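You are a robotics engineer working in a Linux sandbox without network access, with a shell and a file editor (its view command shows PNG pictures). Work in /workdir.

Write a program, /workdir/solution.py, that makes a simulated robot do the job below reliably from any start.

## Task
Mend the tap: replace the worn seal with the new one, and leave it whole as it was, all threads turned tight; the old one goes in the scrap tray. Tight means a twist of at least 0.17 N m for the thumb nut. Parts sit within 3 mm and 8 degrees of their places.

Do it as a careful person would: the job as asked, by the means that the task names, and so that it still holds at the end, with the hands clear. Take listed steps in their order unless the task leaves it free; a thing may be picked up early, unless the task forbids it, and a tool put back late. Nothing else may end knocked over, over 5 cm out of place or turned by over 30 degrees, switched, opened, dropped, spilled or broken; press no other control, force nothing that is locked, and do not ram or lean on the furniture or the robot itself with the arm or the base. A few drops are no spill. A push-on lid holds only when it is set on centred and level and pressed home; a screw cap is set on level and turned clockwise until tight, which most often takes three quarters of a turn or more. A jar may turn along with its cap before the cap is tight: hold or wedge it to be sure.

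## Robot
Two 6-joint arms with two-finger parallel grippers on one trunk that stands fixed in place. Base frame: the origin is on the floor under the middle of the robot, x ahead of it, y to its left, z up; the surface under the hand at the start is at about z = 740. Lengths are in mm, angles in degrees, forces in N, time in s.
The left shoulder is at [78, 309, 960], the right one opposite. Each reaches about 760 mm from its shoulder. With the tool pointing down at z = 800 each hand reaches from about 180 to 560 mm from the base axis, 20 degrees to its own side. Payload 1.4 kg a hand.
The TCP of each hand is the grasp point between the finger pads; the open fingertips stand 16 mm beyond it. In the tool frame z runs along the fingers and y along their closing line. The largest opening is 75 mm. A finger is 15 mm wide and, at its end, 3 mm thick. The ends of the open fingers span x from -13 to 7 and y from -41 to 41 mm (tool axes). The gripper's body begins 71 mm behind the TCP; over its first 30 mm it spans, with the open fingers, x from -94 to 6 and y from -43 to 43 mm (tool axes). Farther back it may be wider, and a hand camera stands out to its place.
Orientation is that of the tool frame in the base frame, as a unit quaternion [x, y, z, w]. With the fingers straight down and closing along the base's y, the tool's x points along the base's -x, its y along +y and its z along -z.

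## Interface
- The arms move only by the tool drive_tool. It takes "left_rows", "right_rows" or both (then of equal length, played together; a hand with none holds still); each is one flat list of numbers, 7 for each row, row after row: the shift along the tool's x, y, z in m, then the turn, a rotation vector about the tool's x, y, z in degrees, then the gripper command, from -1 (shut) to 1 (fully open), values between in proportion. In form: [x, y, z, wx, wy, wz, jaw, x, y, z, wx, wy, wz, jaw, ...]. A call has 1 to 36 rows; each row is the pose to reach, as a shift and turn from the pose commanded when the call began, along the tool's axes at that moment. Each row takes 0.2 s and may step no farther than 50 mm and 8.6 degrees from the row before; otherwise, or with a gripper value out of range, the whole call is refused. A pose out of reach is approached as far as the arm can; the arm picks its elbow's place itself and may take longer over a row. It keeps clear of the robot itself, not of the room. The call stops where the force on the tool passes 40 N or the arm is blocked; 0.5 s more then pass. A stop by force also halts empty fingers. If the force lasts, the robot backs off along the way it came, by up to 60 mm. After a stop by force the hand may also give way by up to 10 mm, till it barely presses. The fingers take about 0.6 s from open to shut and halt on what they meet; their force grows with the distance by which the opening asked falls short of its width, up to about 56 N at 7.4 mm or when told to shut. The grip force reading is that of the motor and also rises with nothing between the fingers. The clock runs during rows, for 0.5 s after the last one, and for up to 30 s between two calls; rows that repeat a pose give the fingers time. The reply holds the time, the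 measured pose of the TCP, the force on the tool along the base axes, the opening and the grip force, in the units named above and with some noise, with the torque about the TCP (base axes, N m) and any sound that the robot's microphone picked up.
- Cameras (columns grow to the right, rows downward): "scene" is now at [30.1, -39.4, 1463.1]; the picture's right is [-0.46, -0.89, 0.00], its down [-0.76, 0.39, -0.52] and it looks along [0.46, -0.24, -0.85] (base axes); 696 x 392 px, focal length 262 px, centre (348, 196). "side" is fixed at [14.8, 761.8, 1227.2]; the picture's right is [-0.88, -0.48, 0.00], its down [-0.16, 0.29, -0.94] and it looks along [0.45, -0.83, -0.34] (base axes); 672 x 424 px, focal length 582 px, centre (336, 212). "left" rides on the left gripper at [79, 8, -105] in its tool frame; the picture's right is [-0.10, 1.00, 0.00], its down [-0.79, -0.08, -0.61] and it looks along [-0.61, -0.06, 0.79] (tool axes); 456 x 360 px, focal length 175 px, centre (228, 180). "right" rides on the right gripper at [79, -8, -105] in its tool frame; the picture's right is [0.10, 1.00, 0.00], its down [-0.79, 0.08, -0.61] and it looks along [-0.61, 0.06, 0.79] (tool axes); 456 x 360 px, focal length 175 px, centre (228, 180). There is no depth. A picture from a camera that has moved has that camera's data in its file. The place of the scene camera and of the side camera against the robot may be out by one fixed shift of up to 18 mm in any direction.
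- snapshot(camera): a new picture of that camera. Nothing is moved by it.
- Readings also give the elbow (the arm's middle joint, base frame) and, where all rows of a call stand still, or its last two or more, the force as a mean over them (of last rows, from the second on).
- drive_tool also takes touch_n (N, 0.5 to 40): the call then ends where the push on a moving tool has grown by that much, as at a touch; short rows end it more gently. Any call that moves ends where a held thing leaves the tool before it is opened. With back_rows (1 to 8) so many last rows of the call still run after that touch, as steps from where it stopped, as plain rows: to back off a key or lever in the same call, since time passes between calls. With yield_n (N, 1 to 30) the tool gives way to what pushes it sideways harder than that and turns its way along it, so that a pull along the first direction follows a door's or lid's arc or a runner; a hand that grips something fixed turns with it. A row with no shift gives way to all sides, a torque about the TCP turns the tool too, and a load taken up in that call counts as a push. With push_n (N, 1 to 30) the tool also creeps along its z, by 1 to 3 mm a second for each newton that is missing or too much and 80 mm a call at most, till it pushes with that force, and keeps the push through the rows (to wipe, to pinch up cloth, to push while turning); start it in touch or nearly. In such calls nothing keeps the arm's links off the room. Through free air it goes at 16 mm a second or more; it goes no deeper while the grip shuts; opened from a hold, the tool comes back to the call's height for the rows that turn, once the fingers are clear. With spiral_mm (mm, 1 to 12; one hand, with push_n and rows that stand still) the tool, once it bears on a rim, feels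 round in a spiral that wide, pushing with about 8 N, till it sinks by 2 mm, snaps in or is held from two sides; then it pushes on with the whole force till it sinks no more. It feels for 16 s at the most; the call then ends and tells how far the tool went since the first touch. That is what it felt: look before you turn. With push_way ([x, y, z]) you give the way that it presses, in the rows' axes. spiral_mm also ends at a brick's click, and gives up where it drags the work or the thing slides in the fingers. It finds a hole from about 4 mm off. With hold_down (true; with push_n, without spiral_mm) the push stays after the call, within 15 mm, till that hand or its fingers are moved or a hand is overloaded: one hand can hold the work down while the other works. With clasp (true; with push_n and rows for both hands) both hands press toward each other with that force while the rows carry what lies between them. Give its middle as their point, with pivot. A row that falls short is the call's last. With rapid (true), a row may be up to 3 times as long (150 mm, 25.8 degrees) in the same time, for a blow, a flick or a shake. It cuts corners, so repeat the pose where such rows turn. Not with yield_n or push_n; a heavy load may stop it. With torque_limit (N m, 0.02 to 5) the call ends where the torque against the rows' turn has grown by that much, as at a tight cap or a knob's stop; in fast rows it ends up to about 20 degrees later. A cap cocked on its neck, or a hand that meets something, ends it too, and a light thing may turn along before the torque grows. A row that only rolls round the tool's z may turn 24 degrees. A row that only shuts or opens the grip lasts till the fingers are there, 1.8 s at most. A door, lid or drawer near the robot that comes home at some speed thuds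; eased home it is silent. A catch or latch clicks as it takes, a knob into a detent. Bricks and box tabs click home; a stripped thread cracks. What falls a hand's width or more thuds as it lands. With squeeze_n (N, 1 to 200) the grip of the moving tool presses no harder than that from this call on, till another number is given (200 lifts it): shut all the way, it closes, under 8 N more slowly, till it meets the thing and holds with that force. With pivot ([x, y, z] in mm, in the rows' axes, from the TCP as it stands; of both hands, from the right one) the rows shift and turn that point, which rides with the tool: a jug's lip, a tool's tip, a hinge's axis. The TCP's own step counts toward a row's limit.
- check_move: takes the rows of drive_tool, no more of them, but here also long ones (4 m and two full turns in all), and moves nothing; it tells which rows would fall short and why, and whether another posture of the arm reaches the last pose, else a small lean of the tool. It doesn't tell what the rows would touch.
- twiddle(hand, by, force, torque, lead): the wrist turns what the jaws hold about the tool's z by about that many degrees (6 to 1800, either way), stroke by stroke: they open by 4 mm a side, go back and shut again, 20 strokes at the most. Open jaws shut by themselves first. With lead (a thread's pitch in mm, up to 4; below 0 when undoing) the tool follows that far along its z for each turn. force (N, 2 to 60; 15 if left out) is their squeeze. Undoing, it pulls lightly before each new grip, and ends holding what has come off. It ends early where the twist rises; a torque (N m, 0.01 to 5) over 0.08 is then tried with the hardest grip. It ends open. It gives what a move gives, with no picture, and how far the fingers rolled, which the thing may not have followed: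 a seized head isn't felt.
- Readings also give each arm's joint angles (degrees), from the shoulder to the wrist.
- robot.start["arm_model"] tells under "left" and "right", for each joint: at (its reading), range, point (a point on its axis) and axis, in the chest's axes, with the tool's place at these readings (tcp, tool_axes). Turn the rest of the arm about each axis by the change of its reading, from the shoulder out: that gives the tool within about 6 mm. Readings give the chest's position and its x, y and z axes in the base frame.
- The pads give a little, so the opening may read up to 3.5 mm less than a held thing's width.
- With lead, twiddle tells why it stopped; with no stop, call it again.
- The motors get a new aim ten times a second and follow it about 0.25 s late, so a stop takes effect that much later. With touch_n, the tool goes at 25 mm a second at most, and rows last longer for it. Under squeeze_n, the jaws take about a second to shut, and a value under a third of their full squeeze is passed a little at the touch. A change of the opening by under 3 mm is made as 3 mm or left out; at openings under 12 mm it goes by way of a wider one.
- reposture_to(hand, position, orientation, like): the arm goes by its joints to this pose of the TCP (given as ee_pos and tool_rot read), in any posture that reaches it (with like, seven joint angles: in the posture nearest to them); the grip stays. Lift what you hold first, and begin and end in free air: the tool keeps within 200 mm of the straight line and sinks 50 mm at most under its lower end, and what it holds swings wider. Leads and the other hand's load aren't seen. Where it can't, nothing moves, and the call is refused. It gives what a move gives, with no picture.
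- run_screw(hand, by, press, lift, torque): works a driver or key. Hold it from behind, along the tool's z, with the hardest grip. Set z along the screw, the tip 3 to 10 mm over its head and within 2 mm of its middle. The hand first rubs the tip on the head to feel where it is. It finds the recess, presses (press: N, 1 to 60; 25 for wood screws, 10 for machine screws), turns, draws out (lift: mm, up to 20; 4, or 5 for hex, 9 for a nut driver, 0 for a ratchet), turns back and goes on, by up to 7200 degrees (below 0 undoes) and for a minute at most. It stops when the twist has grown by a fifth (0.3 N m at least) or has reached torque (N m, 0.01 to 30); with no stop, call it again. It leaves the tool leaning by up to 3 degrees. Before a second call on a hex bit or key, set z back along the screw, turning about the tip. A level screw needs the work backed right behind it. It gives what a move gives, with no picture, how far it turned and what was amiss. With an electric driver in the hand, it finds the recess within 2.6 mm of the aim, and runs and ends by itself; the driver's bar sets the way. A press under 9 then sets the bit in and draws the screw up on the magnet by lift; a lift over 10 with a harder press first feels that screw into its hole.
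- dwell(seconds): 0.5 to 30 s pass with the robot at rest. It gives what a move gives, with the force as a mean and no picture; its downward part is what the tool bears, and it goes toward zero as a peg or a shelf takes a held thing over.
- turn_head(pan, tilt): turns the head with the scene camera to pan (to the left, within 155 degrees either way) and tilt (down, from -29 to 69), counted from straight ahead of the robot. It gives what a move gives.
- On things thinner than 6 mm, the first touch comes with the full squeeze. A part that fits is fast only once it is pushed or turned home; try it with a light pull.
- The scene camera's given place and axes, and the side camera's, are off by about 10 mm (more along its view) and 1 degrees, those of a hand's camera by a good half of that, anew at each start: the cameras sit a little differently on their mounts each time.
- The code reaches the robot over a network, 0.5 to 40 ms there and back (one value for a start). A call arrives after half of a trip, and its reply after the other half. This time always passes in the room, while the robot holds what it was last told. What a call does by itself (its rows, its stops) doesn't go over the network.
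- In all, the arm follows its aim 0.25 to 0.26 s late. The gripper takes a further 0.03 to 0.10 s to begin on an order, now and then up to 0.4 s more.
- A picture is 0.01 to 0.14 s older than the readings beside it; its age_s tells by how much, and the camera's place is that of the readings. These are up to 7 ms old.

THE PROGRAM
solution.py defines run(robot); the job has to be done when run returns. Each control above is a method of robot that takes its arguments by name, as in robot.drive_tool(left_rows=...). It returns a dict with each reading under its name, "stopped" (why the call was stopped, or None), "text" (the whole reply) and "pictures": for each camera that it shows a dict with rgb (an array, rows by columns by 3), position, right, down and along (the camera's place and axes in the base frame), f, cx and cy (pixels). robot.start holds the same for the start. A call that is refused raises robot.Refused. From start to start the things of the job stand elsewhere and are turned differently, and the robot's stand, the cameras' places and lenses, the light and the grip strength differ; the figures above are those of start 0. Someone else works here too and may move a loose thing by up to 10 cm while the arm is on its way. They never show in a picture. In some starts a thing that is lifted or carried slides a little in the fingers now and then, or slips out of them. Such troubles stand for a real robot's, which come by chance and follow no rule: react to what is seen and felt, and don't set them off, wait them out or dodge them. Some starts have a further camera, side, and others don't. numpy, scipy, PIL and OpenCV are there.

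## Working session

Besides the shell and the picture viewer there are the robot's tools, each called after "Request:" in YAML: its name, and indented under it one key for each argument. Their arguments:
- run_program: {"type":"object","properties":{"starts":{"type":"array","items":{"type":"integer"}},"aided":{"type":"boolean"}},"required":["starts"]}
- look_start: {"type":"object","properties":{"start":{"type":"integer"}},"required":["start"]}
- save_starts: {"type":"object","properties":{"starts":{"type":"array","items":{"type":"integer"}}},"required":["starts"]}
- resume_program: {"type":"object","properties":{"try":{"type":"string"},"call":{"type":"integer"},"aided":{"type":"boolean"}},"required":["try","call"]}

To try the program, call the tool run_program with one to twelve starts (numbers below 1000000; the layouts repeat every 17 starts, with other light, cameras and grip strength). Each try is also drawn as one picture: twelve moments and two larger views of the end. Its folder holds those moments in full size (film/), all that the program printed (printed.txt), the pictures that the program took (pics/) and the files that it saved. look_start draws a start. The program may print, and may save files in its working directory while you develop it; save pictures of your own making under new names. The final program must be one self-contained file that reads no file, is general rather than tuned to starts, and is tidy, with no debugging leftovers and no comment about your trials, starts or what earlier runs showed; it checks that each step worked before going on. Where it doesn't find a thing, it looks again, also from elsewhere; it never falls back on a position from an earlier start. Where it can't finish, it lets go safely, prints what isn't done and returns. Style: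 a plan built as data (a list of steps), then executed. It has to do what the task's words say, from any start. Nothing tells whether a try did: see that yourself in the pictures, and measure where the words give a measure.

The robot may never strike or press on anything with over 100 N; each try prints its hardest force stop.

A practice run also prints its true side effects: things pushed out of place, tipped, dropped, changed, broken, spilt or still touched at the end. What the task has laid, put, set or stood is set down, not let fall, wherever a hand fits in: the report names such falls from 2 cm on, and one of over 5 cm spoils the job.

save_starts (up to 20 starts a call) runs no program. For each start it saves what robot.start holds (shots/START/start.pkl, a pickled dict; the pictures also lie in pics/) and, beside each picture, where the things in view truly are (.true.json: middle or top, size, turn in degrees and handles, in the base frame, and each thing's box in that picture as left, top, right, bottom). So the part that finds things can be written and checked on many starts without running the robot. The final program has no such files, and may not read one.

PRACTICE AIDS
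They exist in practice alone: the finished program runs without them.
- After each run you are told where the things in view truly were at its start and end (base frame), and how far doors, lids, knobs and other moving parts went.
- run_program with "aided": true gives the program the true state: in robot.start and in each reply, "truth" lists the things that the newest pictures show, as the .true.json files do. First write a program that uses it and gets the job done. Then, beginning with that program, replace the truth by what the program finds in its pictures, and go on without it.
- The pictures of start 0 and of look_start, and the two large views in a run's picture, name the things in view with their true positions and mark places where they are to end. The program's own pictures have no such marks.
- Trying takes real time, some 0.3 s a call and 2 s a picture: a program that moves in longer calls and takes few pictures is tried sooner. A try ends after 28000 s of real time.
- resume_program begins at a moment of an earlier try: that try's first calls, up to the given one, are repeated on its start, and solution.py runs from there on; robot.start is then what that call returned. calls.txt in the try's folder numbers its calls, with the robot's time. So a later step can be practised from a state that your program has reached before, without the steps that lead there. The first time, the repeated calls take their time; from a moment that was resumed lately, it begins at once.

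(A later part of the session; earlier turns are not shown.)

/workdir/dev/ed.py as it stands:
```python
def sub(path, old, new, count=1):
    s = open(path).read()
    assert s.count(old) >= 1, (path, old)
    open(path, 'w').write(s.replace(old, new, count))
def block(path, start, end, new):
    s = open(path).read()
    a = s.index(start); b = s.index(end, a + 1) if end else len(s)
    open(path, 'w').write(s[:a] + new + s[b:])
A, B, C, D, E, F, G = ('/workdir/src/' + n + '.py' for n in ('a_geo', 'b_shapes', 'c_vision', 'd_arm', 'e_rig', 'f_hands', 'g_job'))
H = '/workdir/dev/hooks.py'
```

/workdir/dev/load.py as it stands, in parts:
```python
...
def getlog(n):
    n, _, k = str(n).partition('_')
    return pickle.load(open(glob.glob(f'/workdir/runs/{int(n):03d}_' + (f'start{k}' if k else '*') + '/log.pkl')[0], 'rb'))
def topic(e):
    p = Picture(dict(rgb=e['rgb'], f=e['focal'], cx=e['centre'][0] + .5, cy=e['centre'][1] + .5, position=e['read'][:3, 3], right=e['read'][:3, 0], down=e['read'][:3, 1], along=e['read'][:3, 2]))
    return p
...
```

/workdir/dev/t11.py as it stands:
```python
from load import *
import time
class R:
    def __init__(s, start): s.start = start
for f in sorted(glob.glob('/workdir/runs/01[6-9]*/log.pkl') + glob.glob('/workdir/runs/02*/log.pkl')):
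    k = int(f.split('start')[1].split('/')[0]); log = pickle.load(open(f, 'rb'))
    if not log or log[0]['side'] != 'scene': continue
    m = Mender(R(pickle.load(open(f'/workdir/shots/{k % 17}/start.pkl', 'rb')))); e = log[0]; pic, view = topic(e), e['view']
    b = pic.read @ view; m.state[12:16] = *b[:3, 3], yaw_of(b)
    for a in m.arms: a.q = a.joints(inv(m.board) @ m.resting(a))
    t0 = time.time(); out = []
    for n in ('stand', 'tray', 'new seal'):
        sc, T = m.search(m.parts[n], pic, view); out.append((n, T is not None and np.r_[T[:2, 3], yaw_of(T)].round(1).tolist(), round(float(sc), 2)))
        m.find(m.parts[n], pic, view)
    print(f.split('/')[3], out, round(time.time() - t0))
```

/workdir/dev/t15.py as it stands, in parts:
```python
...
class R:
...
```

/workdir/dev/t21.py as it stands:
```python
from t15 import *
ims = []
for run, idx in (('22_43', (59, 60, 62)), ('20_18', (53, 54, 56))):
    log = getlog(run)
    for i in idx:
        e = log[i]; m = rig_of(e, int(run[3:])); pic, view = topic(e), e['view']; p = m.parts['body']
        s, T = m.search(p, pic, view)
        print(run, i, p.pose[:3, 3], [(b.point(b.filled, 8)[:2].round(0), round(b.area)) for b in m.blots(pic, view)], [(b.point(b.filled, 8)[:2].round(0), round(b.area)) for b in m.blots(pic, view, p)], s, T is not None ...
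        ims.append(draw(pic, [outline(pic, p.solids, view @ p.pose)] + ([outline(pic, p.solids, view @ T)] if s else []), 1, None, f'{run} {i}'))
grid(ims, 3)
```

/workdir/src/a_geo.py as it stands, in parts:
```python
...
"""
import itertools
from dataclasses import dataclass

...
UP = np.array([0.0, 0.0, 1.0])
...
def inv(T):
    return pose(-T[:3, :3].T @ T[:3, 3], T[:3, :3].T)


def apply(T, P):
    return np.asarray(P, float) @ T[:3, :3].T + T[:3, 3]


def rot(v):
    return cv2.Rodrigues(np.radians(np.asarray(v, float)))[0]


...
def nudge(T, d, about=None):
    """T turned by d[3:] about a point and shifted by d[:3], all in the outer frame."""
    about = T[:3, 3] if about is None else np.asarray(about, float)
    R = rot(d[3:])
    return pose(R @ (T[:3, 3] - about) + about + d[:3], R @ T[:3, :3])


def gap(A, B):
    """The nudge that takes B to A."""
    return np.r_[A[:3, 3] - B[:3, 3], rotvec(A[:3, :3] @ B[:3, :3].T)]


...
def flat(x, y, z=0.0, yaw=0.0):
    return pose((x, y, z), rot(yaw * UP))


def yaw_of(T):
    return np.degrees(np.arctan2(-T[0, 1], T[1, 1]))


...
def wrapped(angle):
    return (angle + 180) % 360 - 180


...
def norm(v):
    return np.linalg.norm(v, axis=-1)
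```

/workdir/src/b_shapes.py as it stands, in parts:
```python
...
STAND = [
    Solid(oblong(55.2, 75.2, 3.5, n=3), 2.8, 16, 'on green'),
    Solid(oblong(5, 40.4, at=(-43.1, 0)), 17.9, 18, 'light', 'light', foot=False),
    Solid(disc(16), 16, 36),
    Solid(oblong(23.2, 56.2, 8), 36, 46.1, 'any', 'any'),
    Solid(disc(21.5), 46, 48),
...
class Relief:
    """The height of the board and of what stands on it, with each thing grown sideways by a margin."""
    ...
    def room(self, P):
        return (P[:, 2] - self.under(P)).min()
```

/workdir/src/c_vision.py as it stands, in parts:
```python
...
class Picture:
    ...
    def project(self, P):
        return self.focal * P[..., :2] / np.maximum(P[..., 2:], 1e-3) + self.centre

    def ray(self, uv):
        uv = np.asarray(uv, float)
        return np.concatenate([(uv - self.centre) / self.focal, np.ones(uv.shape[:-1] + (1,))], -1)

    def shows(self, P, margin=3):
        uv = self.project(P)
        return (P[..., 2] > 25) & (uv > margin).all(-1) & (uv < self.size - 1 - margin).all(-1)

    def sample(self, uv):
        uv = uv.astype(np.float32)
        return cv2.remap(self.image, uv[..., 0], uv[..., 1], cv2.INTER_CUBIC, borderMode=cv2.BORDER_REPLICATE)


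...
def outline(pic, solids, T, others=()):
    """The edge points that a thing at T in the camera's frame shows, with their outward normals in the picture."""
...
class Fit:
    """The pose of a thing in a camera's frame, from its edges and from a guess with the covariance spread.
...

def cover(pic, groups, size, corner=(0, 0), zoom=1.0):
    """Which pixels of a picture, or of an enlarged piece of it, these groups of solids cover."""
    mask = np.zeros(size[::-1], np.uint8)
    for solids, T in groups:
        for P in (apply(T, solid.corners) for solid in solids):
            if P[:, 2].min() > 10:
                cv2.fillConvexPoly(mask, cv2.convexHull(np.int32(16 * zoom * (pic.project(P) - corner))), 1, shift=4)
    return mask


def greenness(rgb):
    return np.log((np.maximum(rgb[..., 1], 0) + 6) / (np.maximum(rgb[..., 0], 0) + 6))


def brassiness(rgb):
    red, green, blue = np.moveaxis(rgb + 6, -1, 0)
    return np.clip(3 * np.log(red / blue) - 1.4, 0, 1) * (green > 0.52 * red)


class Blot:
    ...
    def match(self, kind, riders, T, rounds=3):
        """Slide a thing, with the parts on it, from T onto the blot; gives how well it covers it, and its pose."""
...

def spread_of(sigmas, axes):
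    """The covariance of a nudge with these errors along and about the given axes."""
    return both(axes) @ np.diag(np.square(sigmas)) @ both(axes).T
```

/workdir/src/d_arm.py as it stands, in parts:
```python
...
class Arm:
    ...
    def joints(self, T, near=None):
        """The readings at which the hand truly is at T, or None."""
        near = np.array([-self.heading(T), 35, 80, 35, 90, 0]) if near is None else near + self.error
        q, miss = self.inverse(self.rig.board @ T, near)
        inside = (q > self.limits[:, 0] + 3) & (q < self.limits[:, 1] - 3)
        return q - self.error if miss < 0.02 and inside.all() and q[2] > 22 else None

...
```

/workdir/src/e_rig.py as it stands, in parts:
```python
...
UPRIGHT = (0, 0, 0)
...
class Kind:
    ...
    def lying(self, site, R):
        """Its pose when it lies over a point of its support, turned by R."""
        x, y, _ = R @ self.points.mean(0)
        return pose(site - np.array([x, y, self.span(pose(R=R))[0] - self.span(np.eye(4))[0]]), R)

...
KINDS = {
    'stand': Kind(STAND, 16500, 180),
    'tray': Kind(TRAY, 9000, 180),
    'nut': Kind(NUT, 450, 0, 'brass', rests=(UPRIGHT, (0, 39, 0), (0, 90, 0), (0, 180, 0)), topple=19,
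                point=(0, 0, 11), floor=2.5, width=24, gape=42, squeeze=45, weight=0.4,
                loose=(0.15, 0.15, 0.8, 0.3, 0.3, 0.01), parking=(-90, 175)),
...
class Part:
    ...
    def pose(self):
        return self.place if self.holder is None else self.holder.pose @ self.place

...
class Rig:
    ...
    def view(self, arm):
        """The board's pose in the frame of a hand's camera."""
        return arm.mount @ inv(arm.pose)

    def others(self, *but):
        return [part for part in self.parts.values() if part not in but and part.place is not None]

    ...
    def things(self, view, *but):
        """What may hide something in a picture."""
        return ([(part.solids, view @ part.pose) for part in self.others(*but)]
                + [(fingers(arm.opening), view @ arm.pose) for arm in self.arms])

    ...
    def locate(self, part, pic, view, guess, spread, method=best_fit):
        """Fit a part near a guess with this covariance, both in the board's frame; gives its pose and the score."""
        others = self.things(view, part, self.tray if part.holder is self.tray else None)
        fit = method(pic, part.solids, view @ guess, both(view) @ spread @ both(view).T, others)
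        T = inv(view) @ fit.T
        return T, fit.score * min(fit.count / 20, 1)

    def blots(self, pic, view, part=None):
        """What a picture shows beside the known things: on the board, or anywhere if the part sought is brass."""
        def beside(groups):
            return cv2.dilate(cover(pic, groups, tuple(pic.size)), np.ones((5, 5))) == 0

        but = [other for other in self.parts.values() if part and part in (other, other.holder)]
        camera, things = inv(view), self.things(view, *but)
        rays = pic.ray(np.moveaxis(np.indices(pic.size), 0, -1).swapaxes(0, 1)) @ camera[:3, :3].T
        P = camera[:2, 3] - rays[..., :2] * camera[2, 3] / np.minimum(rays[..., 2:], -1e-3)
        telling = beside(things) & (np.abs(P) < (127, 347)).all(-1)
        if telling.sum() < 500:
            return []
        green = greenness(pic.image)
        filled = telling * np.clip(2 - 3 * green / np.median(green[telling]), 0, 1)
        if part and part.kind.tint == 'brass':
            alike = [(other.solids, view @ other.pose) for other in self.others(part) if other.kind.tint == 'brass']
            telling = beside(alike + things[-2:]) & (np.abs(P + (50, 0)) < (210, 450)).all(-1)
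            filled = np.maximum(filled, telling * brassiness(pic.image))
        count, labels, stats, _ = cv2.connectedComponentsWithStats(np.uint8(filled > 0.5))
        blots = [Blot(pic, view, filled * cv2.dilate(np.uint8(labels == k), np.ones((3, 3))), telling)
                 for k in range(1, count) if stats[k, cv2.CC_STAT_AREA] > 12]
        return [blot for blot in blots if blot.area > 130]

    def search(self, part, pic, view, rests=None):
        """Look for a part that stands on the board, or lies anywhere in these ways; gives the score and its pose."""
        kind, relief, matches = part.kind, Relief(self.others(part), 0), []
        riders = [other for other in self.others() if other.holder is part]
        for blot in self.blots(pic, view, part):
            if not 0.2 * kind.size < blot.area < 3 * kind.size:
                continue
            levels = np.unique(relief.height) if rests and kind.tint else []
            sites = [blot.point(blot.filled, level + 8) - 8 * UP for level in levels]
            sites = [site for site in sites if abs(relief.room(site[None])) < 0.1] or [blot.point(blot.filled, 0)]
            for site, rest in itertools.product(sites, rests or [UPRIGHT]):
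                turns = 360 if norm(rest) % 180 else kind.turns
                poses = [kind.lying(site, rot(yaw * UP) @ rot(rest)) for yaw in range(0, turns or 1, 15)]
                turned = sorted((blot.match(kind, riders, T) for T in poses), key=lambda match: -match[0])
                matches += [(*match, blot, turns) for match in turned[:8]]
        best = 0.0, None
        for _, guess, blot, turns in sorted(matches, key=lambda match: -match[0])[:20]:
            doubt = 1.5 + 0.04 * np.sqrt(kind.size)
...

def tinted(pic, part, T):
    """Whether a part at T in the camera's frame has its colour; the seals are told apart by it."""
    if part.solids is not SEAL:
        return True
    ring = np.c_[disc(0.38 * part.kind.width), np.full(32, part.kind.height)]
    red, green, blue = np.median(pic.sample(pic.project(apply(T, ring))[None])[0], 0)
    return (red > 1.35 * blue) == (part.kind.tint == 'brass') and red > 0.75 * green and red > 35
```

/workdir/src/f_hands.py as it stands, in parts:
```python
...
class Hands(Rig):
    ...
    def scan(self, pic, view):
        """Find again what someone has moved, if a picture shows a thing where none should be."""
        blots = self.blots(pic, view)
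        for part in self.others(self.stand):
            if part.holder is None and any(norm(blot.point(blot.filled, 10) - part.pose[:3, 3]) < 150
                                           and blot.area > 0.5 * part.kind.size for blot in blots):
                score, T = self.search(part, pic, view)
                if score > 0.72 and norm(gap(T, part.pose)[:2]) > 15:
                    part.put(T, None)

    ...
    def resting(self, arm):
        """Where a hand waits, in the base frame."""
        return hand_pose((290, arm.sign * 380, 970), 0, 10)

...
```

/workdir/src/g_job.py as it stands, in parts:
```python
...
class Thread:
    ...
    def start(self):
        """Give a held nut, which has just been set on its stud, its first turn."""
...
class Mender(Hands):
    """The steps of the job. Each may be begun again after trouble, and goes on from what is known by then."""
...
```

View /workdir/pics/m.png

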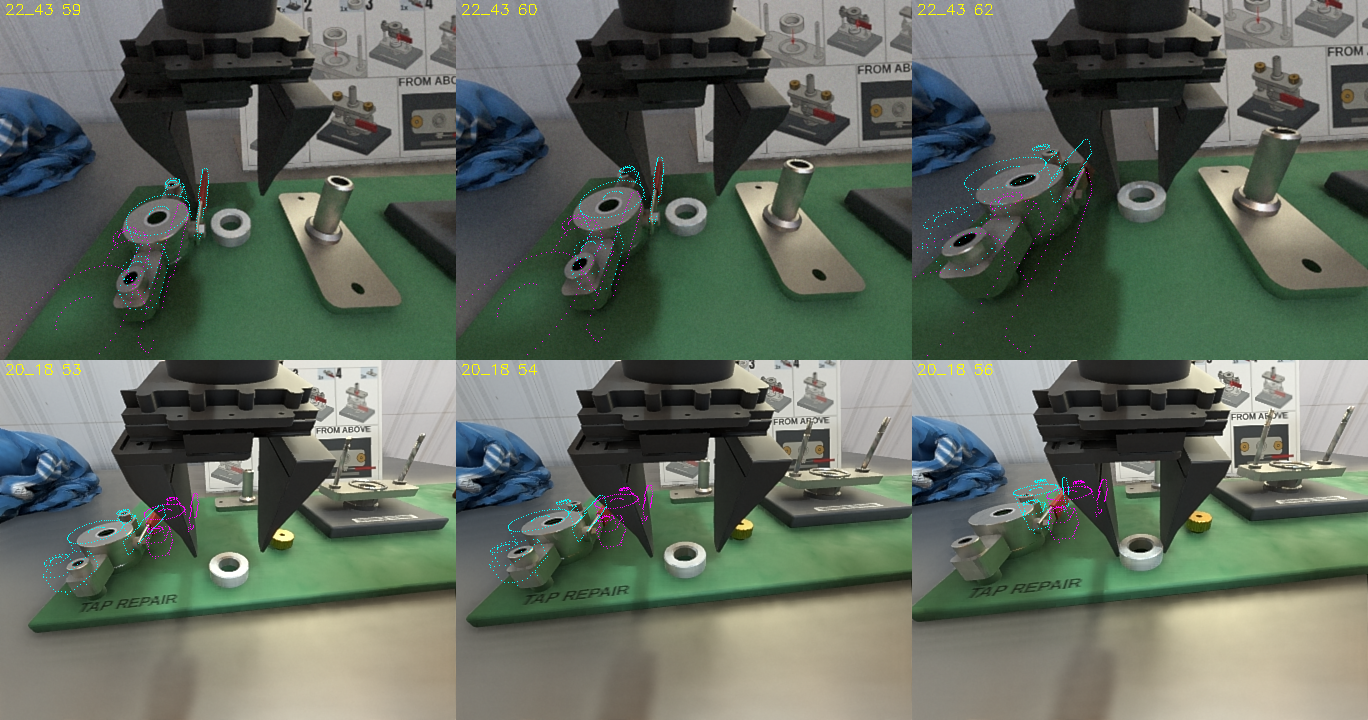

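```bash
cd /workdir/dev; cp -r ../src ../src_023a; python3 - <<'EOF'
from ed import *
sub(C, "    def sample(self, uv):", '''    @functools.cached_property
    def grain(self):
        """For each of eight directions, how clear an edge across it lies within two pixels (0 to 1)."""
        smooth = cv2.GaussianBlur(self.image, (0, 0), 0.8)
        gx, gy = (cv2.Sobel(smooth, -1, *order, scale=1 / 8) for order in ((1, 0), (0, 1)))
        light = np.sqrt(np.maximum(smooth.mean(2), 25) / 100)
        across = np.array([norm(gx * np.cos(a) + gy * np.sin(a)) for a in np.arange(8) * np.pi / 8], np.float32)
        clear = np.minimum(across / (8 * light), 1) * (across / (across.max(0) + 0.1)) ** 6
        return np.array([cv2.GaussianBlur(cv2.dilate(layer, np.ones((3, 3))), (0, 0), 1) for layer in clear])

    def sample(self, uv):''')
sub(A, "import itertools\n", "import functools\nimport itertools\n")
block(C, "def cover(pic, groups", "def greenness", '''def sweep(pic, solids, view, T, reach):
    """Slide a thing over the board round T to where its edges best meet the picture's; gives the merit and the pose."""
    edges = outline(pic, solids, view @ T)
    if len(edges['uv']) < 20:
        return 0.0, T
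    step = 2 * norm((view @ T)[:3, 3]) / pic.focal
    shifts = np.array(list(itertools.product(*[np.arange(-reach, reach + step, step)] * 2, [0])))
    few = slice(None, None, len(edges['uv']) // 120 + 1)
    uv = pic.project(apply(view @ T, edges['point'][few]) + (shifts @ view[:3, :3].T)[:, None])
    u, v = np.clip(np.rint(uv), 0, pic.size - 1).astype(int).T
    directions = np.rint(np.arctan2(*edges['normal'][few].T[::-1]) * 8 / np.pi).astype(int) % 8
    merits = pic.grain[directions[:, None], v, u].mean(0)
    return merits.max(), pose(shifts[merits.argmax()]) @ T


def uncovered(pic, groups):
    """Which pixels lie well clear of these groups of solids."""
    mask = np.zeros(pic.size[::-1], np.uint8)
    for solids, T in groups:
        for P in (apply(T, solid.corners) for solid in solids):
            if P[:, 2].min() > 10:
                cv2.fillConvexPoly(mask, cv2.convexHull(np.int32(16 * pic.project(P))), 1, shift=4)
    return cv2.dilate(mask, np.ones((5, 5))) == 0


''')
block(C, "def brassiness", "def spread_of", '''def brassy(rgb):
    red, green, blue = np.moveaxis(rgb + 6, -1, 0)
    return (red > 1.88 * blue) & (green > 0.52 * red)


class Blot:
    """Something unknown in a picture, at these pixels; area is about its size in square mm."""

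    def __init__(self, pic, view, middle, pixels):
        camera = inv(view)
        self.eye, self.ray = camera[:3, 3], camera[:3, :3] @ pic.ray(middle)
        self.area = pixels * (apply(view, self.point(10))[2] / pic.focal) ** 2

    def point(self, z):
        """The point at the height z that is seen in its middle."""
        return self.eye + self.ray * (z - self.eye[2]) / min(self.ray[2], -0.01)


''')
block(E, "    def blots(self, pic, view, part=None):", "def tinted", '''    def blots(self, pic, view, part=None):
        """What a picture shows beside the known things: on the board, or anywhere near if the part sought is brass."""
        but = [other for other in self.parts.values() if part and part in (other, other.holder)]
        camera = inv(view)
        rays = pic.ray(np.moveaxis(np.indices(pic.size), 0, -1).swapaxes(0, 1)) @ camera[:3, :3].T
        P = camera[:2, 3] - rays[..., :2] * camera[2, 3] / np.minimum(rays[..., 2:], -1e-3)
        board = uncovered(pic, self.things(view, *but)) & (np.abs(P) < (127, 347)).all(-1)
        if board.sum() < 500:
            return []
        green = greenness(pic.image)
        filled = board & (green < 0.5 * np.median(green[board]))
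        if part and part.kind.tint == 'brass':
            alike = [(other.solids, view @ other.pose) for other in self.others(part) if other.kind.tint == 'brass']
            filled |= brassy(pic.image) & uncovered(pic, alike) & (np.abs(P + (50, 0)) < (210, 450)).all(-1)
        _, _, stats, middles = cv2.connectedComponentsWithStats(np.uint8(filled))
        blots = [Blot(pic, view, *blot) for blot in zip(middles[1:], stats[1:, cv2.CC_STAT_AREA]) if blot[1] > 12]
        return [blot for blot in blots if blot.area > 130]

    def search(self, part, pic, view, rests=None):
        """Look for a part that stands on the board, or lies anywhere in these ways; gives the score and its pose."""
        kind, relief, matches = part.kind, Relief(self.others(part), 0), []
        for blot in self.blots(pic, view, part):
            if not (0.45 if kind.tint else 0.2) * kind.size < blot.area < 3 * kind.size:
                continue
            levels = np.unique(relief.height) if rests and kind.tint else []
            levels = [z for z in levels if abs(relief.room(blot.point(z + 8)[None]) - 8) < 0.1] or [0]
            for z, rest in itertools.product(levels, rests or [UPRIGHT]):
                turns = 360 if norm(rest) % 180 else kind.turns
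                site = blot.point(z + kind.height / 2) - kind.height / 2 * UP
                poses = [kind.lying(site, rot(yaw * UP) @ rot(rest)) for yaw in range(0, turns or 1, 10)]
                turned = [sweep(pic, part.solids, view, T, 5 if kind.tint else 36) for T in poses]
                matches += [(*match, turns) for match in sorted(turned, key=lambda match: -match[0])[:4]]
        best = 0.0, None
        for _, guess, turns in sorted(matches, key=lambda match: -match[0])[:12]:
            spread = np.diag(np.square([2.5, 2.5, 0.5, 0.2, 0.2, 5 if turns else 0.01]))
            T, score = self.locate(part, pic, view, guess, spread)
            if score > best[0] and tinted(pic, part, view @ T):
                best = score, nudge(guess, gap(T, guess) * (1, 1, 0, 0, 0, 1))
        return best


''')
sub(F, '''            if part.holder is None and any(norm(blot.point(blot.filled, 10) - part.pose[:3, 3]) < 150
                                           and blot.area > 0.5 * part.kind.size for blot in blots):''',
'''            if part.holder is None and any(norm(blot.point(10) - part.pose[:3, 3]) < 150
                                           and blot.area > 0.25 * part.kind.size + 150 for blot in blots):''')
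for f in ('t15.py', 't21.py'): sub(f, 'b.point(b.filled, 8)', 'b.point(8)', 9)
EOF
python3 t11.py | awk '{print $1,$3,$4,$5,$6, "|", $8,$9,$10,$11,"|",$14,$15,$17,$18}' | tr -d "[](),"; python3 t21.py; python3 t15.py | cut -c1-150
```

```text
016_start0 -1.8 0.4 0.2 0.84 | -3.0 -266.5 -0.7 0.87 | -115.4 171.2 0.86 6
016_start1 -1.6 0.9 0.5 0.79 | -2.1 -266.6 0.9 0.66 | -97.7 199.1 0.82 6
016_start9 -2.4 0.8 0.5 0.92 | -3.5 -265.4 -0.7 0.94 | 42.6 227.3 0.87 5
017_start2 -1.3 -0.5 -0.1 0.88 | -2.2 -266.3 179.1 0.85 | 37.4 235.6 0.81 6
017_start3 -2.5 0.5 0.1 0.85 | -4.3 -267.1 -0.5 0.62 | 70.3 212.2 0.85 6
018_start10 -1.4 0.8 0.3 0.88 | -1.8 -267.2 1.5 0.78 | -76.1 224.9 0.82 5
018_start2 -1.9 -0.7 0.2 0.87 | -1.7 -266.9 179.2 0.82 | 37.4 235.3 0.82 6
018_start3 -1.9 0.4 0.3 0.75 | -2.4 -267.2 0.4 0.64 | 70.5 212.1 0.79 5
018_start4 -1.7 1.2 0.1 0.88 | -2.2 -263.4 178.1 0.63 | 22.7 194.3 0.81 5
018_start5 -2.1 1.2 0.3 0.92 | -0.9 -266.7 -0.1 0.6 | -66.8 247.8 0.79 5
018_start7 -1.5 0.1 0.0 0.89 | -1.5 -266.2 179.3 0.83 | 18.2 215.5 0.82 5
019_start3 -2.5 0.5 0.1 0.85 | -4.3 -267.1 -0.4 0.61 | 70.4 212.2 0.85 5
019_start9 -2.3 0.2 0.5 0.88 | -2.6 -264.7 -1.1 0.76 | 43.0 227.3 0.85 4
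020_start17 -3.3 0.1 -0.1 0.86 | -2.1 -267.9 0.2 0.67 | -115.5 170.7 0.83 5
020_start18 -1.5 -0.1 0.2 0.81 | -0.6 -267.2 -1.1 0.75 | -98.6 197.2 0.85 5
020_start20 -1.2 0.3 -0.0 0.84 | -2.5 -264.8 -0.3 0.81 | 71.5 212.2 0.82 5
020_start24 -1.6 -0.3 0.6 0.89 | -1.7 -265.9 179.4 0.85 | 18.2 215.5 0.9 4
020_start25 -27.6 0.6 -0.0 0.5 | -2.9 -264.6 177.1 0.77 | -107.5 183.3 0.85 5
020_start26 -1.6 1.3 0.2 0.91 | -2.6 -264.3 176.4 0.71 | 41.8 227.4 0.97 4
020_start28 16.1 -1.5 177.4 0.39 | -1.6 -264.7 178.9 0.76 | 1.4 153.5 0.84 5
020_start33 -1.2 1.2 0.1 0.81 | -1.8 -266.9 -0.1 0.62 | 30.1 197.7 0.81 5
022_start34 -2.4 0.5 -0.2 0.94 | -2.2 -266.8 -0.4 0.81 | -115.4 171.3 0.82 4
022_start35 -2.4 0.6 0.5 0.91 | -2.8 -266.0 177.6 0.78 | -98.2 197.9 0.87 4
022_start36 -1.7 -0.5 0.3 0.89 | -2.3 -267.8 -0.1 0.84 | 38.0 235.7 0.87 4
022_start37 -1.7 0.6 0.0 0.81 | -2.1 -265.2 0.7 0.7 | 71.6 212.5 0.84 5
022_start38 -1.7 0.1 0.1 0.86 | -3.8 -265.8 176.0 0.71 | 23.2 193.7 0.91 5
022_start41 -1.2 0.1 0.0 0.89 | -2.3 -265.8 179.1 0.88 | 18.6 216.0 0.81 5
022_start42 -2.5 0.0 0.1 0.9 | -2.2 -267.0 178.6 0.74 | -107.3 182.4 0.79 5
022_start43 -2.3 0.7 0.2 0.86 | -2.5 -265.0 -0.5 0.84 | 42.4 227.2 0.79 6
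022_start44 -2.3 -0.3 0.5 0.92 | -1.7 -266.6 0.1 0.89 | -76.4 223.5 0.81 5
022_start45 -1.7 -0.4 0.8 0.92 | -1.9 -266.0 -0.0 0.79 | 0.6 152.6 0.82 5
022_start46 -0.8 0.3 0.2 0.86 | -0.9 -266.3 -0.3 0.77 | -95.8 226.9 0.81 6
022_start50 -1.6 2.0 -0.0 0.89 | -0.3 -266.5 0.1 0.57 | 30.0 197.9 0.91 5
22_43 59 [-33.82 298.86   0.11] [(array([ 45., 296.]), 1594), (array([ 60., 256.]), 577)] [(array([ 28., 290.]), 3490)] 0.9029126213592233 (array([ 27.87, 281.97,  -0.  ]), np.float64(90.98337826355093))
22_43 60 [-33.82 298.86   0.11] [(array([ 47., 298.]), 1408), (array([ 57., 256.]), 484)] [(array([ 28., 292.]), 3199)] 0.8582089552238806 (array([ 27.78, 281.91,   0.  ]), np.float64(90.96101751315983))
22_43 62 [-33.82 298.86   0.11] [(array([ 74., 312.]), 986)] [(array([ 28., 316.]), 2257)] 0.8369565217391305 (array([ 32.94, 301.32,   0.  ]), np.float64(92.02003196941881))
20_18 53 [-17.08 267.66   0.15] [(array([-65., 324.]), 1512)] [(array([-57., 320.]), 1934)] 0.9517241379310345 (array([-62.14, 314.4 ,   0.  ]), np.float64(91.51731151575578))
20_18 54 [-17.08 267.66   0.15] [(array([-70., 323.]), 1127)] [(array([-62., 320.]), 1444)] 0.9432624113475178 (array([-62.25, 314.45,   0.  ]), np.float64(91.57526219833535))
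20_18 56 [-17.08 267.66   0.15] [(array([-96., 326.]), 373), (array([-14., 316.]), 516)] [(array([-96., 326.]), 370), (array([ -3., 306.]), 1189)] 0.9395973154362416 (array([-62.33, 314.17,   0.  ]), np.float64(91.57336215355811))
22_44 109 right blots [(array([  15., -216.]), 566), (array([-43., -97.]), 511), (array([ 80., 175.]), 534)] 
     0:0.41@[-43. -99.   8.] 39:0.57@[ -46. -103.   10.] 90:0.64@[-48. -98.  12.] 180:0.41@[ -43. -101.    8.] 4.7s
22_44 111 right blots [(array([  12., -212.]), 290), (array([-43., -97.]), 513), (array([ 85., 200.]), 1173)] 
     0:0.41@[-43. -98.   8.] 39:0.66@[ -46. -103.   10.] 90:0.66@[-47. -98.  12.] 180:0.35@[-48. -97.   8.] 5.1s
22_44 110 scene blots [(array([  58., -278.]), 219), (array([ -46., -100.]), 485), (array([-251.,  111.]), 5912), (array([-252., -366.]), 3307), (arra
     0:0.62@[-46. -99.   8.] 39:0.77@[ -49. -100.   10.] 90:0.74@[-46. -96.  12.] 180:0.57@[-44. -99.   8.] 5.1s
20_33 25 right blots [(array([-226.,   14.]), 168), (array([  74., -155.]), 574)] 
     0:0.65@[  69. -157.    8.] 39:0.72@[  68. -157.   10.] 90:0.64@[  74. -155.   12.] 180:0.73@[  73. -155.    8.] 1.8s
20_33 28 scene blots [(array([  72., -155.]), 445), (array([-137.,  -98.]), 249), (array([-234.,  165.]), 395), (array([-238., -322.]), 1637)] 
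     0:0.89@[  70. -154.    8.] 39:0.71@[  73. -156.   10.] 90:0.65@[  72. -155.   12.] 180:0.70@[  73. -155.    8.] 4.6s
20_33 29 left blots [(array([   8., -211.]), 157), (array([  73., -156.]), 440)] 
     0:0.70@[  70. -153.    8.] 39:0.69@[  70. -149.   10.] 90:0.64@[  73. -152.   12.] 180:0.70@[  73. -155.    8.] 1.7s
20_33 30 left blots [(array([  12., -211.]), 142), (array([  73., -156.]), 441)] 
     0:0.69@[  70. -152.    8.] 39:0.63@[  70. -153.   10.] 90:0.63@[  68. -148.   12.] 180:0.61@[  72. -155.    8.] 1.8s
22_43 128 right blots [(array([ -88., -176.]), 434)] 
     0:1.00@[ -92. -178.    8.] 39:0.57@[ -92. -178.   10.] 90:0.50@[ -92. -182.   12.] 180:0.56@[ -91. -178.    8.] 1.7s
22_43 129 right blots [(array([ -49., -284.]), 238), (array([ -88., -175.]), 395)] 
     0:1.00@[ -92. -178.    8.] 39:0.56@[ -44. -284.   10.] 90:0.50@[ -43. -287.   12.] 180:0.64@[ -91. -178.    8.] 3.7s
22_35 89 left blots [(array([-58., 134.]), 592), (array([ -23., -200.]), 163)] 
     0:0.95@[-62. 134.   8.] 39:0.47@[-64. 138.  10.] 90:0.60@[-52. 129.  12.] 180:0.46@[-62. 134.   8.] 1.7s
22_35 90 left blots [(array([-59., 133.]), 582), (array([  -7., -201.]), 294)] 
     0:0.97@[-62. 134.   8.] 39:0.42@[-62. 135.  10.] 90:0.48@[-62. 134.  12.] 180:0.41@[-62. 134.   8.] 3.2s
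22_46 105 right blots [(array([-226., -147.]), 541), (array([ -48., -264.]), 158), (array([ -89., -180.]), 521)] 
     0:0.97@[ -92. -182.    8.] 39:0.46@[ -91. -182.   10.] 90:0.44@[-230. -127.    0.] 180:0.51@[ -92. -182.    8.] 4.0s
22_46 106 right blots [(array([ -34., -236.]), 153), (array([ -89., -181.]), 528)] 
     0:0.97@[ -92. -183.    8.] 39:0.44@[ -94. -184.   10.] 90:0.52@[ -94. -184.   12.] 180:0.45@[ -92. -183.    8.] 1.6s
22_50 90 left blots [(array([-86., 179.]), 698), (array([  31., -218.]), 187)] 
     0:0.82@[-91. 181.   8.] 39:0.48@[-89. 179.  10.] 90:0.57@[-91. 180.  12.] 180:0.32@[-90. 180.   8.] 1.9s
22_50 91 left blots [(array([-85., 177.]), 746), (array([-53., 106.]), 218), (array([  33., -222.]), 192), (array([  97., -251.]), 190)] 
     0:0.81@[-91. 180.   8.] 39:0.42@[-91. 179.  10.] 90:0.35@[-90. 178.  12.] 180:0.35@[-91. 180.   8.] 3.6s
22_41 93 left blots [(array([-83., 182.]), 559), (array([  -8., -212.]), 560)] 
     0:0.87@[-86. 183.   8.] 39:0.66@[  -7. -216.   10.] 90:0.72@[-75. 179.  12.] 180:0.49@[-86. 183.   8.] 3.4s
22_41 94 left blots [(array([-83., 182.]), 554), (array([   1., -214.]), 659)] 
     0:0.94@[-86. 183.   8.] 39:0.67@[  -3. -218.   10.] 90:0.67@[-76. 176.  12.] 180:0.52@[-86. 183.   8.] 2.8s
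```

```bash
cd /workdir/dev; cat > t22.py <<'EOF'
from t15 import *
S = {}
for f in sorted(glob.glob('/workdir/runs/02[02]_*/log.pkl')):
    log = pickle.load(open(f, 'rb'))
    for i, e in enumerate(log):
        name = e['tag'].split(' ', 1)[-1]
        if name in ('left nut', 'right nut', 'new seal', 'worn seal') and name in e['parts'] and e['side'] != 'scene' and e['parts'][name][2, 3] < 8:
            k = KINDS['nut' if 'nut' in name else name]; pic = topic(e); T = e['view'] @ e['parts'][name]
            s = Fit(pic, k.solids, T, np.eye(6) * .01).score
            if s < 0.7: continue
            P = 0.75 * k.points + 0.25 * k.points.mean(0)
            r, g, b = np.median(pic.sample(pic.project(apply(T, P))[None])[0], 0) + 1
            S.setdefault(name[-4:].strip() if 'nut' in name else name, []).append((r / b, g / r, r))
for k, v in S.items(): print(k, len(v), '\n', np.percentile(v, (0, 2, 50, 98, 100), 0).T)
for run in ('20_25', '20_28'):
    k = int(run[3:]); e = getlog(run)[0]; m = Mender(R(pickle.load(open(f'/workdir/shots/{k % 17}/start.pkl', 'rb')))); pic, view = topic(e), e['view']
    b = pic.read @ view; m.state[12:16] = *b[:3, 3], yaw_of(b)
    for a in m.arms: a.q = a.joints(inv(m.board) @ m.resting(a))
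    print([(b.point(52).round(), b.point(16).round(), round(b.area)) for b in m.blots(pic, view, m.stand)], sweep(pic, STAND, view, np.eye(4), 3)[0], [(round(float(s), 2), T[:2, 3].round()) for s, T in [sweep(pic, STAND, view, flat(0, 0, 0, y), 50) for y in (0, 10, 170)]])
EOF
python3 t22.py
```

```text
nut 116 
 [[  1.86   2.56   4.11   6.02   8.  ]
 [  0.7    0.72   0.9    1.24   1.46]
 [ 29.71  37.25  74.94 192.21 222.63]]
worn seal 56 
 [[  2.02   2.14   2.5    2.92   3.22]
 [  0.65   0.66   0.73   0.79   0.79]
 [ 49.09  55.79 106.18 195.26 197.09]]
new seal 184 
 [[  0.81   0.9    1.01   1.29   1.34]
 [  0.9    0.91   1.03   1.14   1.2 ]
 [ 63.09  74.46 134.42 220.27 229.8 ]]
[(array([-18.,  -3.,  52.]), array([ 8., -0., 16.]), 18673), (array([ -27., -256.,   52.]), array([  -2., -268.,   16.]), 11238), (array([-132.,  168.,   52.]), array([-112.,  180.,   16.]), 1068)] 0.75817066 [(0.76, array([-22.,   1.])), (0.75, array([-10.,   7.])), (0.74, array([-22.,  -4.]))]
[(array([-20.,  -3.,  52.]), array([-0., -0., 16.]), 18866), (array([ -22., -257.,   52.]), array([  -2., -268.,   16.]), 11608), (array([-24., 140.,  52.]), array([ -4., 150.,  16.]), 1295)] 0.7211471 [(0.71, array([-2., -2.])), (0.71, array([ 5., 11.])), (0.68, array([18., -2.]))]
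```

```bash
cd /workdir/dev; python3 - <<'EOF'
from ed import *
block(E, "def tinted", None, '''def tinted(pic, kind, T):
    """Whether a small thing at T in the camera's frame has its colour."""
    inside = apply(T, 0.75 * kind.points + 0.25 * kind.points.mean(0))
    red, green, blue = np.median(pic.sample(pic.project(inside)[None])[0], 0)
    if kind.tint == 'brass':
        return red > 1.6 * blue and 0.55 * red < green < 1.5 * red
    return kind.tint is None or (red < 1.6 * blue and green < 1.3 * red and red > 35)

''')
sub(E, "tinted(pic, part, view @ T)", "tinted(pic, kind, view @ T)")
sub(F, "tinted(pic, part, view @ T)", "tinted(pic, part.kind, view @ T)")
sub(E, "site = blot.point(z + kind.height / 2) - kind.height / 2 * UP", "site = blot.point(z + 10) - 10 * UP")
sub(E, "blot.point(z + 8)[None]) - 8)", "blot.point(z + 10)[None]) - 10)")
sub(C, "np.minimum(across / (8 * light), 1)", "np.minimum(across / (GR * light), 1)")
sub(C, "cv2.GaussianBlur(cv2.dilate(layer, np.ones((3, 3))), (0, 0), 1)", "cv2.GaussianBlur(cv2.dilate(layer, np.ones((DI, DI))), (0, 0), 1)")
sub(C, "step = 2 * norm(", "step = ST * norm(")
EOF
cat > t23.py <<'EOF'
# rank of the sweep: distance of best sweep result from the truth
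from t15 import *
import load as L
cases = []
for f in sorted(glob.glob('/workdir/runs/02[02]_*/log.pkl')):
    k = int(f.split('start')[1].split('/')[0]); log = pickle.load(open(f, 'rb'))
    cases.append(('stand', log[0], np.eye(4), 36)); cases.append(('tray', log[0], log[3]['parts']['tray'], 36))
    for name in ('body', 'flange'):
        es = [e for e in log if e['side'] != 'scene' and name in e['parts'] and e['parts'][name][2, 3] < 3 and topic(e).shows(apply(e['view'] @ e['parts'][name], KINDS[name].points)).all() and norm((e['view'] @ e['parts'][name])[:3, 3]) < 260 and Fit(topic(e), KINDS[name].solids, e['view'] @ e['parts'][name], np.eye(6)).score > .75]
        cases += [(name, e, e['parts'][name], 36) for e in es[::max(1, len(es) // 2)][:2]]
print(len(cases))
for L.GR, L.DI, L.ST in ((8, 3, 2), (8, 1, 1.5), (16, 1, 1.5), (16, 3, 2), (4, 1, 1.5)):
    R_ = {}
    for name, e, T, reach in cases:
        pic = topic(e); T0 = pose((13, -11, 0)) @ T
        r = sorted([sweep(pic, KINDS[name].solids, e['view'], T0 @ flat(0, 0, 0, y + 4), reach) for y in range(0, KINDS[name].turns, 10)], key=lambda m: -m[0])[:4]
        ok = [norm(gap(U, T)[:2]) < 7 and abs(wrapped(gap(U, T)[5] * 360 / KINDS[name].turns)) < 15 for _, U in r]
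        R_.setdefault(name, []).append((ok[0], any(ok)))
    print(L.GR, L.DI, L.ST, {k: np.mean(v, 0).round(2) for k, v in R_.items()}, flush=True)
EOF
time python3 t23.py
```

```text
105
8 3 2 {'stand': array([0.9 , 0.95]), 'tray': array([1., 1.]), 'body': array([1., 1.]), 'flange': array([1., 1.])}
8 1 1.5 {'stand': array([0.45, 0.45]), 'tray': array([1., 1.]), 'body': array([1., 1.]), 'flange': array([1., 1.])}
16 1 1.5 {'stand': array([0.8 , 0.85]), 'tray': array([1., 1.]), 'body': array([1., 1.]), 'flange': array([1., 1.])}
16 3 2 {'stand': array([0.9 , 0.95]), 'tray': array([1., 1.]), 'body': array([1., 1.]), 'flange': array([1., 1.])}
4 1 1.5 {'stand': array([0.2, 0.2]), 'tray': array([1., 1.]), 'body': array([1., 1.]), 'flange': array([1., 1.])}
real	2m18.661s
user	2m16.390s
sys	0m0.478s
```

```bash
cd /workdir/dev; python3 - <<'EOF'
from ed import *
sub(C, "(GR * light)", "(12 * light)"); sub(C, "(DI, DI)", "(3, 3)"); sub(C, "ST * norm(", "2 * norm(")
sub(C, '''def sweep(pic, solids, view, T, reach):
    """Slide a thing over the board round T to where its edges best meet the picture's; gives the merit and the pose."""
    edges = outline(pic, solids, view @ T)
''', '''def sweep(pic, solids, view, T, reach, others):
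    """Slide a thing on the board round T till its edges best meet the picture's; gives the merit and the pose."""
    edges = outline(pic, solids, view @ T, others)
''')
sub(E, "                turned = [sweep(pic, part.solids, view, T, 5 if kind.tint else 36) for T in poses]", "                turned = [sweep(pic, part.solids, view, T, 5 if kind.tint else 36, riders) for T in poses]")
sub(E, "        for blot in self.blots(pic, view, part):\n            if not (", "        riders = [(other.solids, view @ other.pose) for other in self.others() if other.holder is part]\n        for blot in self.blots(pic, view, part):\n            if not (")
EOF
(python3 t11.py | awk '{print $1,$3,$4,$5,$6, "|", $8,$9,$10,$11,"|",$14,$15,$17,$18}' | tr -d "[](),") > /tmp/a.txt & python3 t21.py | cut -c 100-; python3 t15.py | cut -c1-150 | grep -v blots; wait; cat /tmp/a.txt
```

```text
 28., 290.]), 3490)] 0.9029126213592233 (array([ 27.86, 281.96,   0.  ]), np.float64(90.98445631512877))
 28., 292.]), 3199)] 0.8582089552238806 (array([ 27.76, 281.9 ,   0.  ]), np.float64(90.96383718363796))
5217391305 (array([ 32.96, 301.34,   0.  ]), np.float64(92.01031570507112))
58620689655 (array([-62.16, 314.38,   0.  ]), np.float64(91.51985375404188))
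92170818505 (array([-62.49, 314.3 ,   0.  ]), np.float64(91.65281085753489))
96., 326.]), 370), (array([ -3., 306.]), 1189)] 0.34507042253521125 (array([-48.32, 314.4 ,   0.  ]), np.float64(91.76068795463681))
     0:0.44@[-43. -99.   8.] 39:0.60@[ -45. -104.   10.] 90:0.62@[-48. -98.  12.] 180:0.59@[-41. -93.   8.] 4.5s
     0:0.38@[-43. -98.   8.] 39:0.61@[ -45. -103.   10.] 90:0.66@[-47. -98.  12.] 180:0.29@[-47. -94.   8.] 4.4s
     0:0.72@[-46. -98.   8.] 39:0.77@[ -45. -100.   10.] 90:0.75@[-47. -97.  12.] 180:0.60@[-45. -99.   8.] 4.9s
     0:0.67@[  70. -157.    8.] 39:0.74@[  67. -157.   10.] 90:0.53@[  73. -156.   12.] 180:0.73@[  73. -155.    8.] 1.7s
     0:0.90@[  71. -155.    8.] 39:0.73@[  73. -155.   10.] 90:0.65@[  72. -155.   12.] 180:0.70@[  72. -155.    8.] 4.7s
     0:0.70@[  71. -153.    8.] 39:0.72@[  70. -150.   10.] 90:0.67@[  67. -151.   12.] 180:0.70@[  73. -155.    8.] 1.8s
     0:0.64@[  71. -152.    8.] 39:0.76@[  70. -151.   10.] 90:0.56@[  71. -150.   12.] 180:0.58@[  72. -156.    8.] 1.7s
     0:1.00@[ -92. -178.    8.] 39:0.62@[ -98. -183.   10.] 90:0.49@[ -95. -183.   12.] 180:0.56@[ -92. -178.    8.] 1.8s
     0:1.00@[ -93. -178.    8.] 39:0.57@[ -99. -182.   10.] 90:0.44@[ -94. -184.   12.] 180:0.61@[ -90. -176.    8.] 3.7s
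     0:0.95@[-62. 134.   8.] 39:0.46@[-59. 135.  10.] 90:0.60@[-52. 129.  12.] 180:0.46@[-62. 134.   8.] 1.6s
     0:0.97@[-62. 134.   8.] 39:0.46@[-64. 135.  10.] 90:0.51@[-66. 140.  12.] 180:0.44@[-62. 134.   8.] 3.5s
     0:0.97@[ -92. -182.    8.] 39:0.50@[-232. -129.   -2.] 90:0.52@[ -94. -184.   12.] 180:0.51@[ -92. -182.    8.] 4.0s
     0:0.97@[ -92. -183.    8.] 39:0.44@[ -88. -179.   10.] 90:0.50@[ -94. -184.   12.] 180:0.45@[ -92. -183.    8.] 1.7s
     0:0.73@[-92. 181.   8.] 39:0.45@[-89. 180.  10.] 90:0.52@[-91. 180.  12.] 180:0.30@[-90. 180.   8.] 1.9s
     0:0.79@[-91. 180.   8.] 39:0.42@[-90. 179.  10.] 90:0.41@[-93. 180.  12.] 180:0.35@[-90. 180.   8.] 3.5s
     0:0.87@[-86. 183.   8.] 39:0.48@[-83. 182.  10.] 90:0.58@[-86. 184.  12.] 180:0.49@[-86. 183.   8.] 3.5s
     0:0.94@[-86. 183.   8.] 39:0.53@[-84. 182.  10.] 90:0.60@[-91. 187.  12.] 180:0.51@[-86. 183.   8.] 3.3s
016_start0 -2.6 0.0 -0.1 0.83 | -2.7 -266.5 178.6 0.87 | -115.9 171.0 0.84 5
016_start1 -0.7 0.4 179.7 0.8 | -2.8 -266.4 2.7 0.68 | -98.2 198.6 0.81 5
016_start9 -1.9 0.6 0.1 0.91 | -2.3 -265.4 0.4 0.85 | 41.9 226.9 0.91 4
017_start2 -1.2 -0.6 -0.1 0.87 | -2.8 -266.5 -0.4 0.87 | 36.2 235.2 0.79 5
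017_start3 -2.6 0.7 0.2 0.85 | -2.9 -267.4 -0.2 0.68 | 69.8 211.8 0.85 5
018_start10 -1.6 0.6 0.2 0.89 | -1.5 -267.6 1.3 0.74 | -76.7 224.5 0.79 5
018_start2 -1.6 -1.0 -0.1 0.87 | -1.3 -267.1 179.3 0.81 | 36.8 235.0 0.79 5
018_start3 -2.2 0.4 0.3 0.81 | -2.7 -266.7 1.6 0.74 | 69.9 211.7 0.79 5
018_start4 -1.8 1.2 0.1 0.88 | -2.2 -263.1 -0.2 0.61 | 22.4 194.1 0.81 6
018_start5 -1.7 1.3 0.4 0.92 | -1.5 -266.0 2.1 0.6 | -67.1 247.6 0.79 5
018_start7 -1.6 0.1 0.0 0.89 | -1.3 -266.3 179.5 0.81 | 18.6 215.4 0.79 5
019_start3 -2.6 0.6 0.2 0.86 | -3.2 -267.4 -0.2 0.71 | 69.8 211.8 0.85 5
019_start9 -1.9 0.3 0.4 0.87 | -2.1 -265.6 177.0 0.76 | 42.0 226.8 0.9 5
020_start17 -3.2 0.2 0.0 0.86 | -2.7 -268.0 1.6 0.74 | -116.3 170.4 0.8 6
020_start18 -1.6 -0.1 0.4 0.83 | -2.1 -266.9 176.1 0.73 | -99.1 196.7 0.84 6
020_start20 -1.2 0.4 0.0 0.84 | -2.3 -265.7 -0.3 0.77 | 70.2 211.6 0.79 6
020_start24 -1.3 -0.3 0.6 0.87 | -1.4 -266.1 179.4 0.85 | 17.9 215.4 0.9 5
020_start25 -1.8 0.9 0.3 0.91 | -3.0 -264.5 -0.8 0.8 | -107.7 183.2 0.85 5
020_start26 -1.6 1.4 0.2 0.9 | -3.5 -263.7 -2.4 0.72 | 41.4 227.2 0.97 5
020_start28 -1.3 0.1 0.3 0.9 | -1.4 -265.1 178.6 0.79 | 0.7 153.2 0.84 5
020_start33 -1.3 1.4 0.3 0.84 | -2.1 -266.9 -0.2 0.6 | 29.7 197.3 0.78 5
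022_start34 -2.1 0.6 -0.2 0.93 | -2.3 -266.7 177.4 0.83 | -115.7 171.1 0.82 4
022_start35 -2.1 0.6 0.3 0.89 | -1.9 -264.8 177.6 0.77 | -98.4 197.7 0.87 5
022_start36 -1.7 -0.6 0.1 0.9 | -3.2 -266.9 178.5 0.85 | 36.7 235.2 0.84 5
022_start37 -1.2 0.6 180.0 0.88 | -1.9 -265.9 0.8 0.76 | 70.9 212.1 0.81 5
022_start38 -1.8 0.2 0.3 0.86 | -4.8 -265.2 176.1 0.73 | 22.7 193.4 0.99 5
022_start41 -1.4 0.1 0.1 0.89 | -2.8 -265.9 -0.0 0.87 | 18.1 215.7 0.79 5
022_start42 -2.4 -0.0 0.0 0.9 | -4.0 -264.7 176.8 0.71 | -107.7 182.2 0.79 4
022_start43 -1.9 0.7 0.1 0.88 | -1.9 -265.5 176.7 0.78 | 41.7 226.8 0.79 5
022_start44 -2.2 -0.3 0.4 0.91 | -3.0 -266.4 2.2 0.96 | -76.7 223.3 0.81 4
022_start45 -1.8 -0.4 0.9 0.92 | -1.7 -266.3 0.9 0.77 | 0.9 152.5 0.82 5
022_start46 -0.9 0.3 0.2 0.87 | -1.1 -266.4 1.1 0.79 | -96.0 226.7 0.81 5
022_start50 -1.7 2.2 0.0 0.91 | -0.7 -266.8 -0.3 0.57 | 29.7 197.7 0.9 5
```

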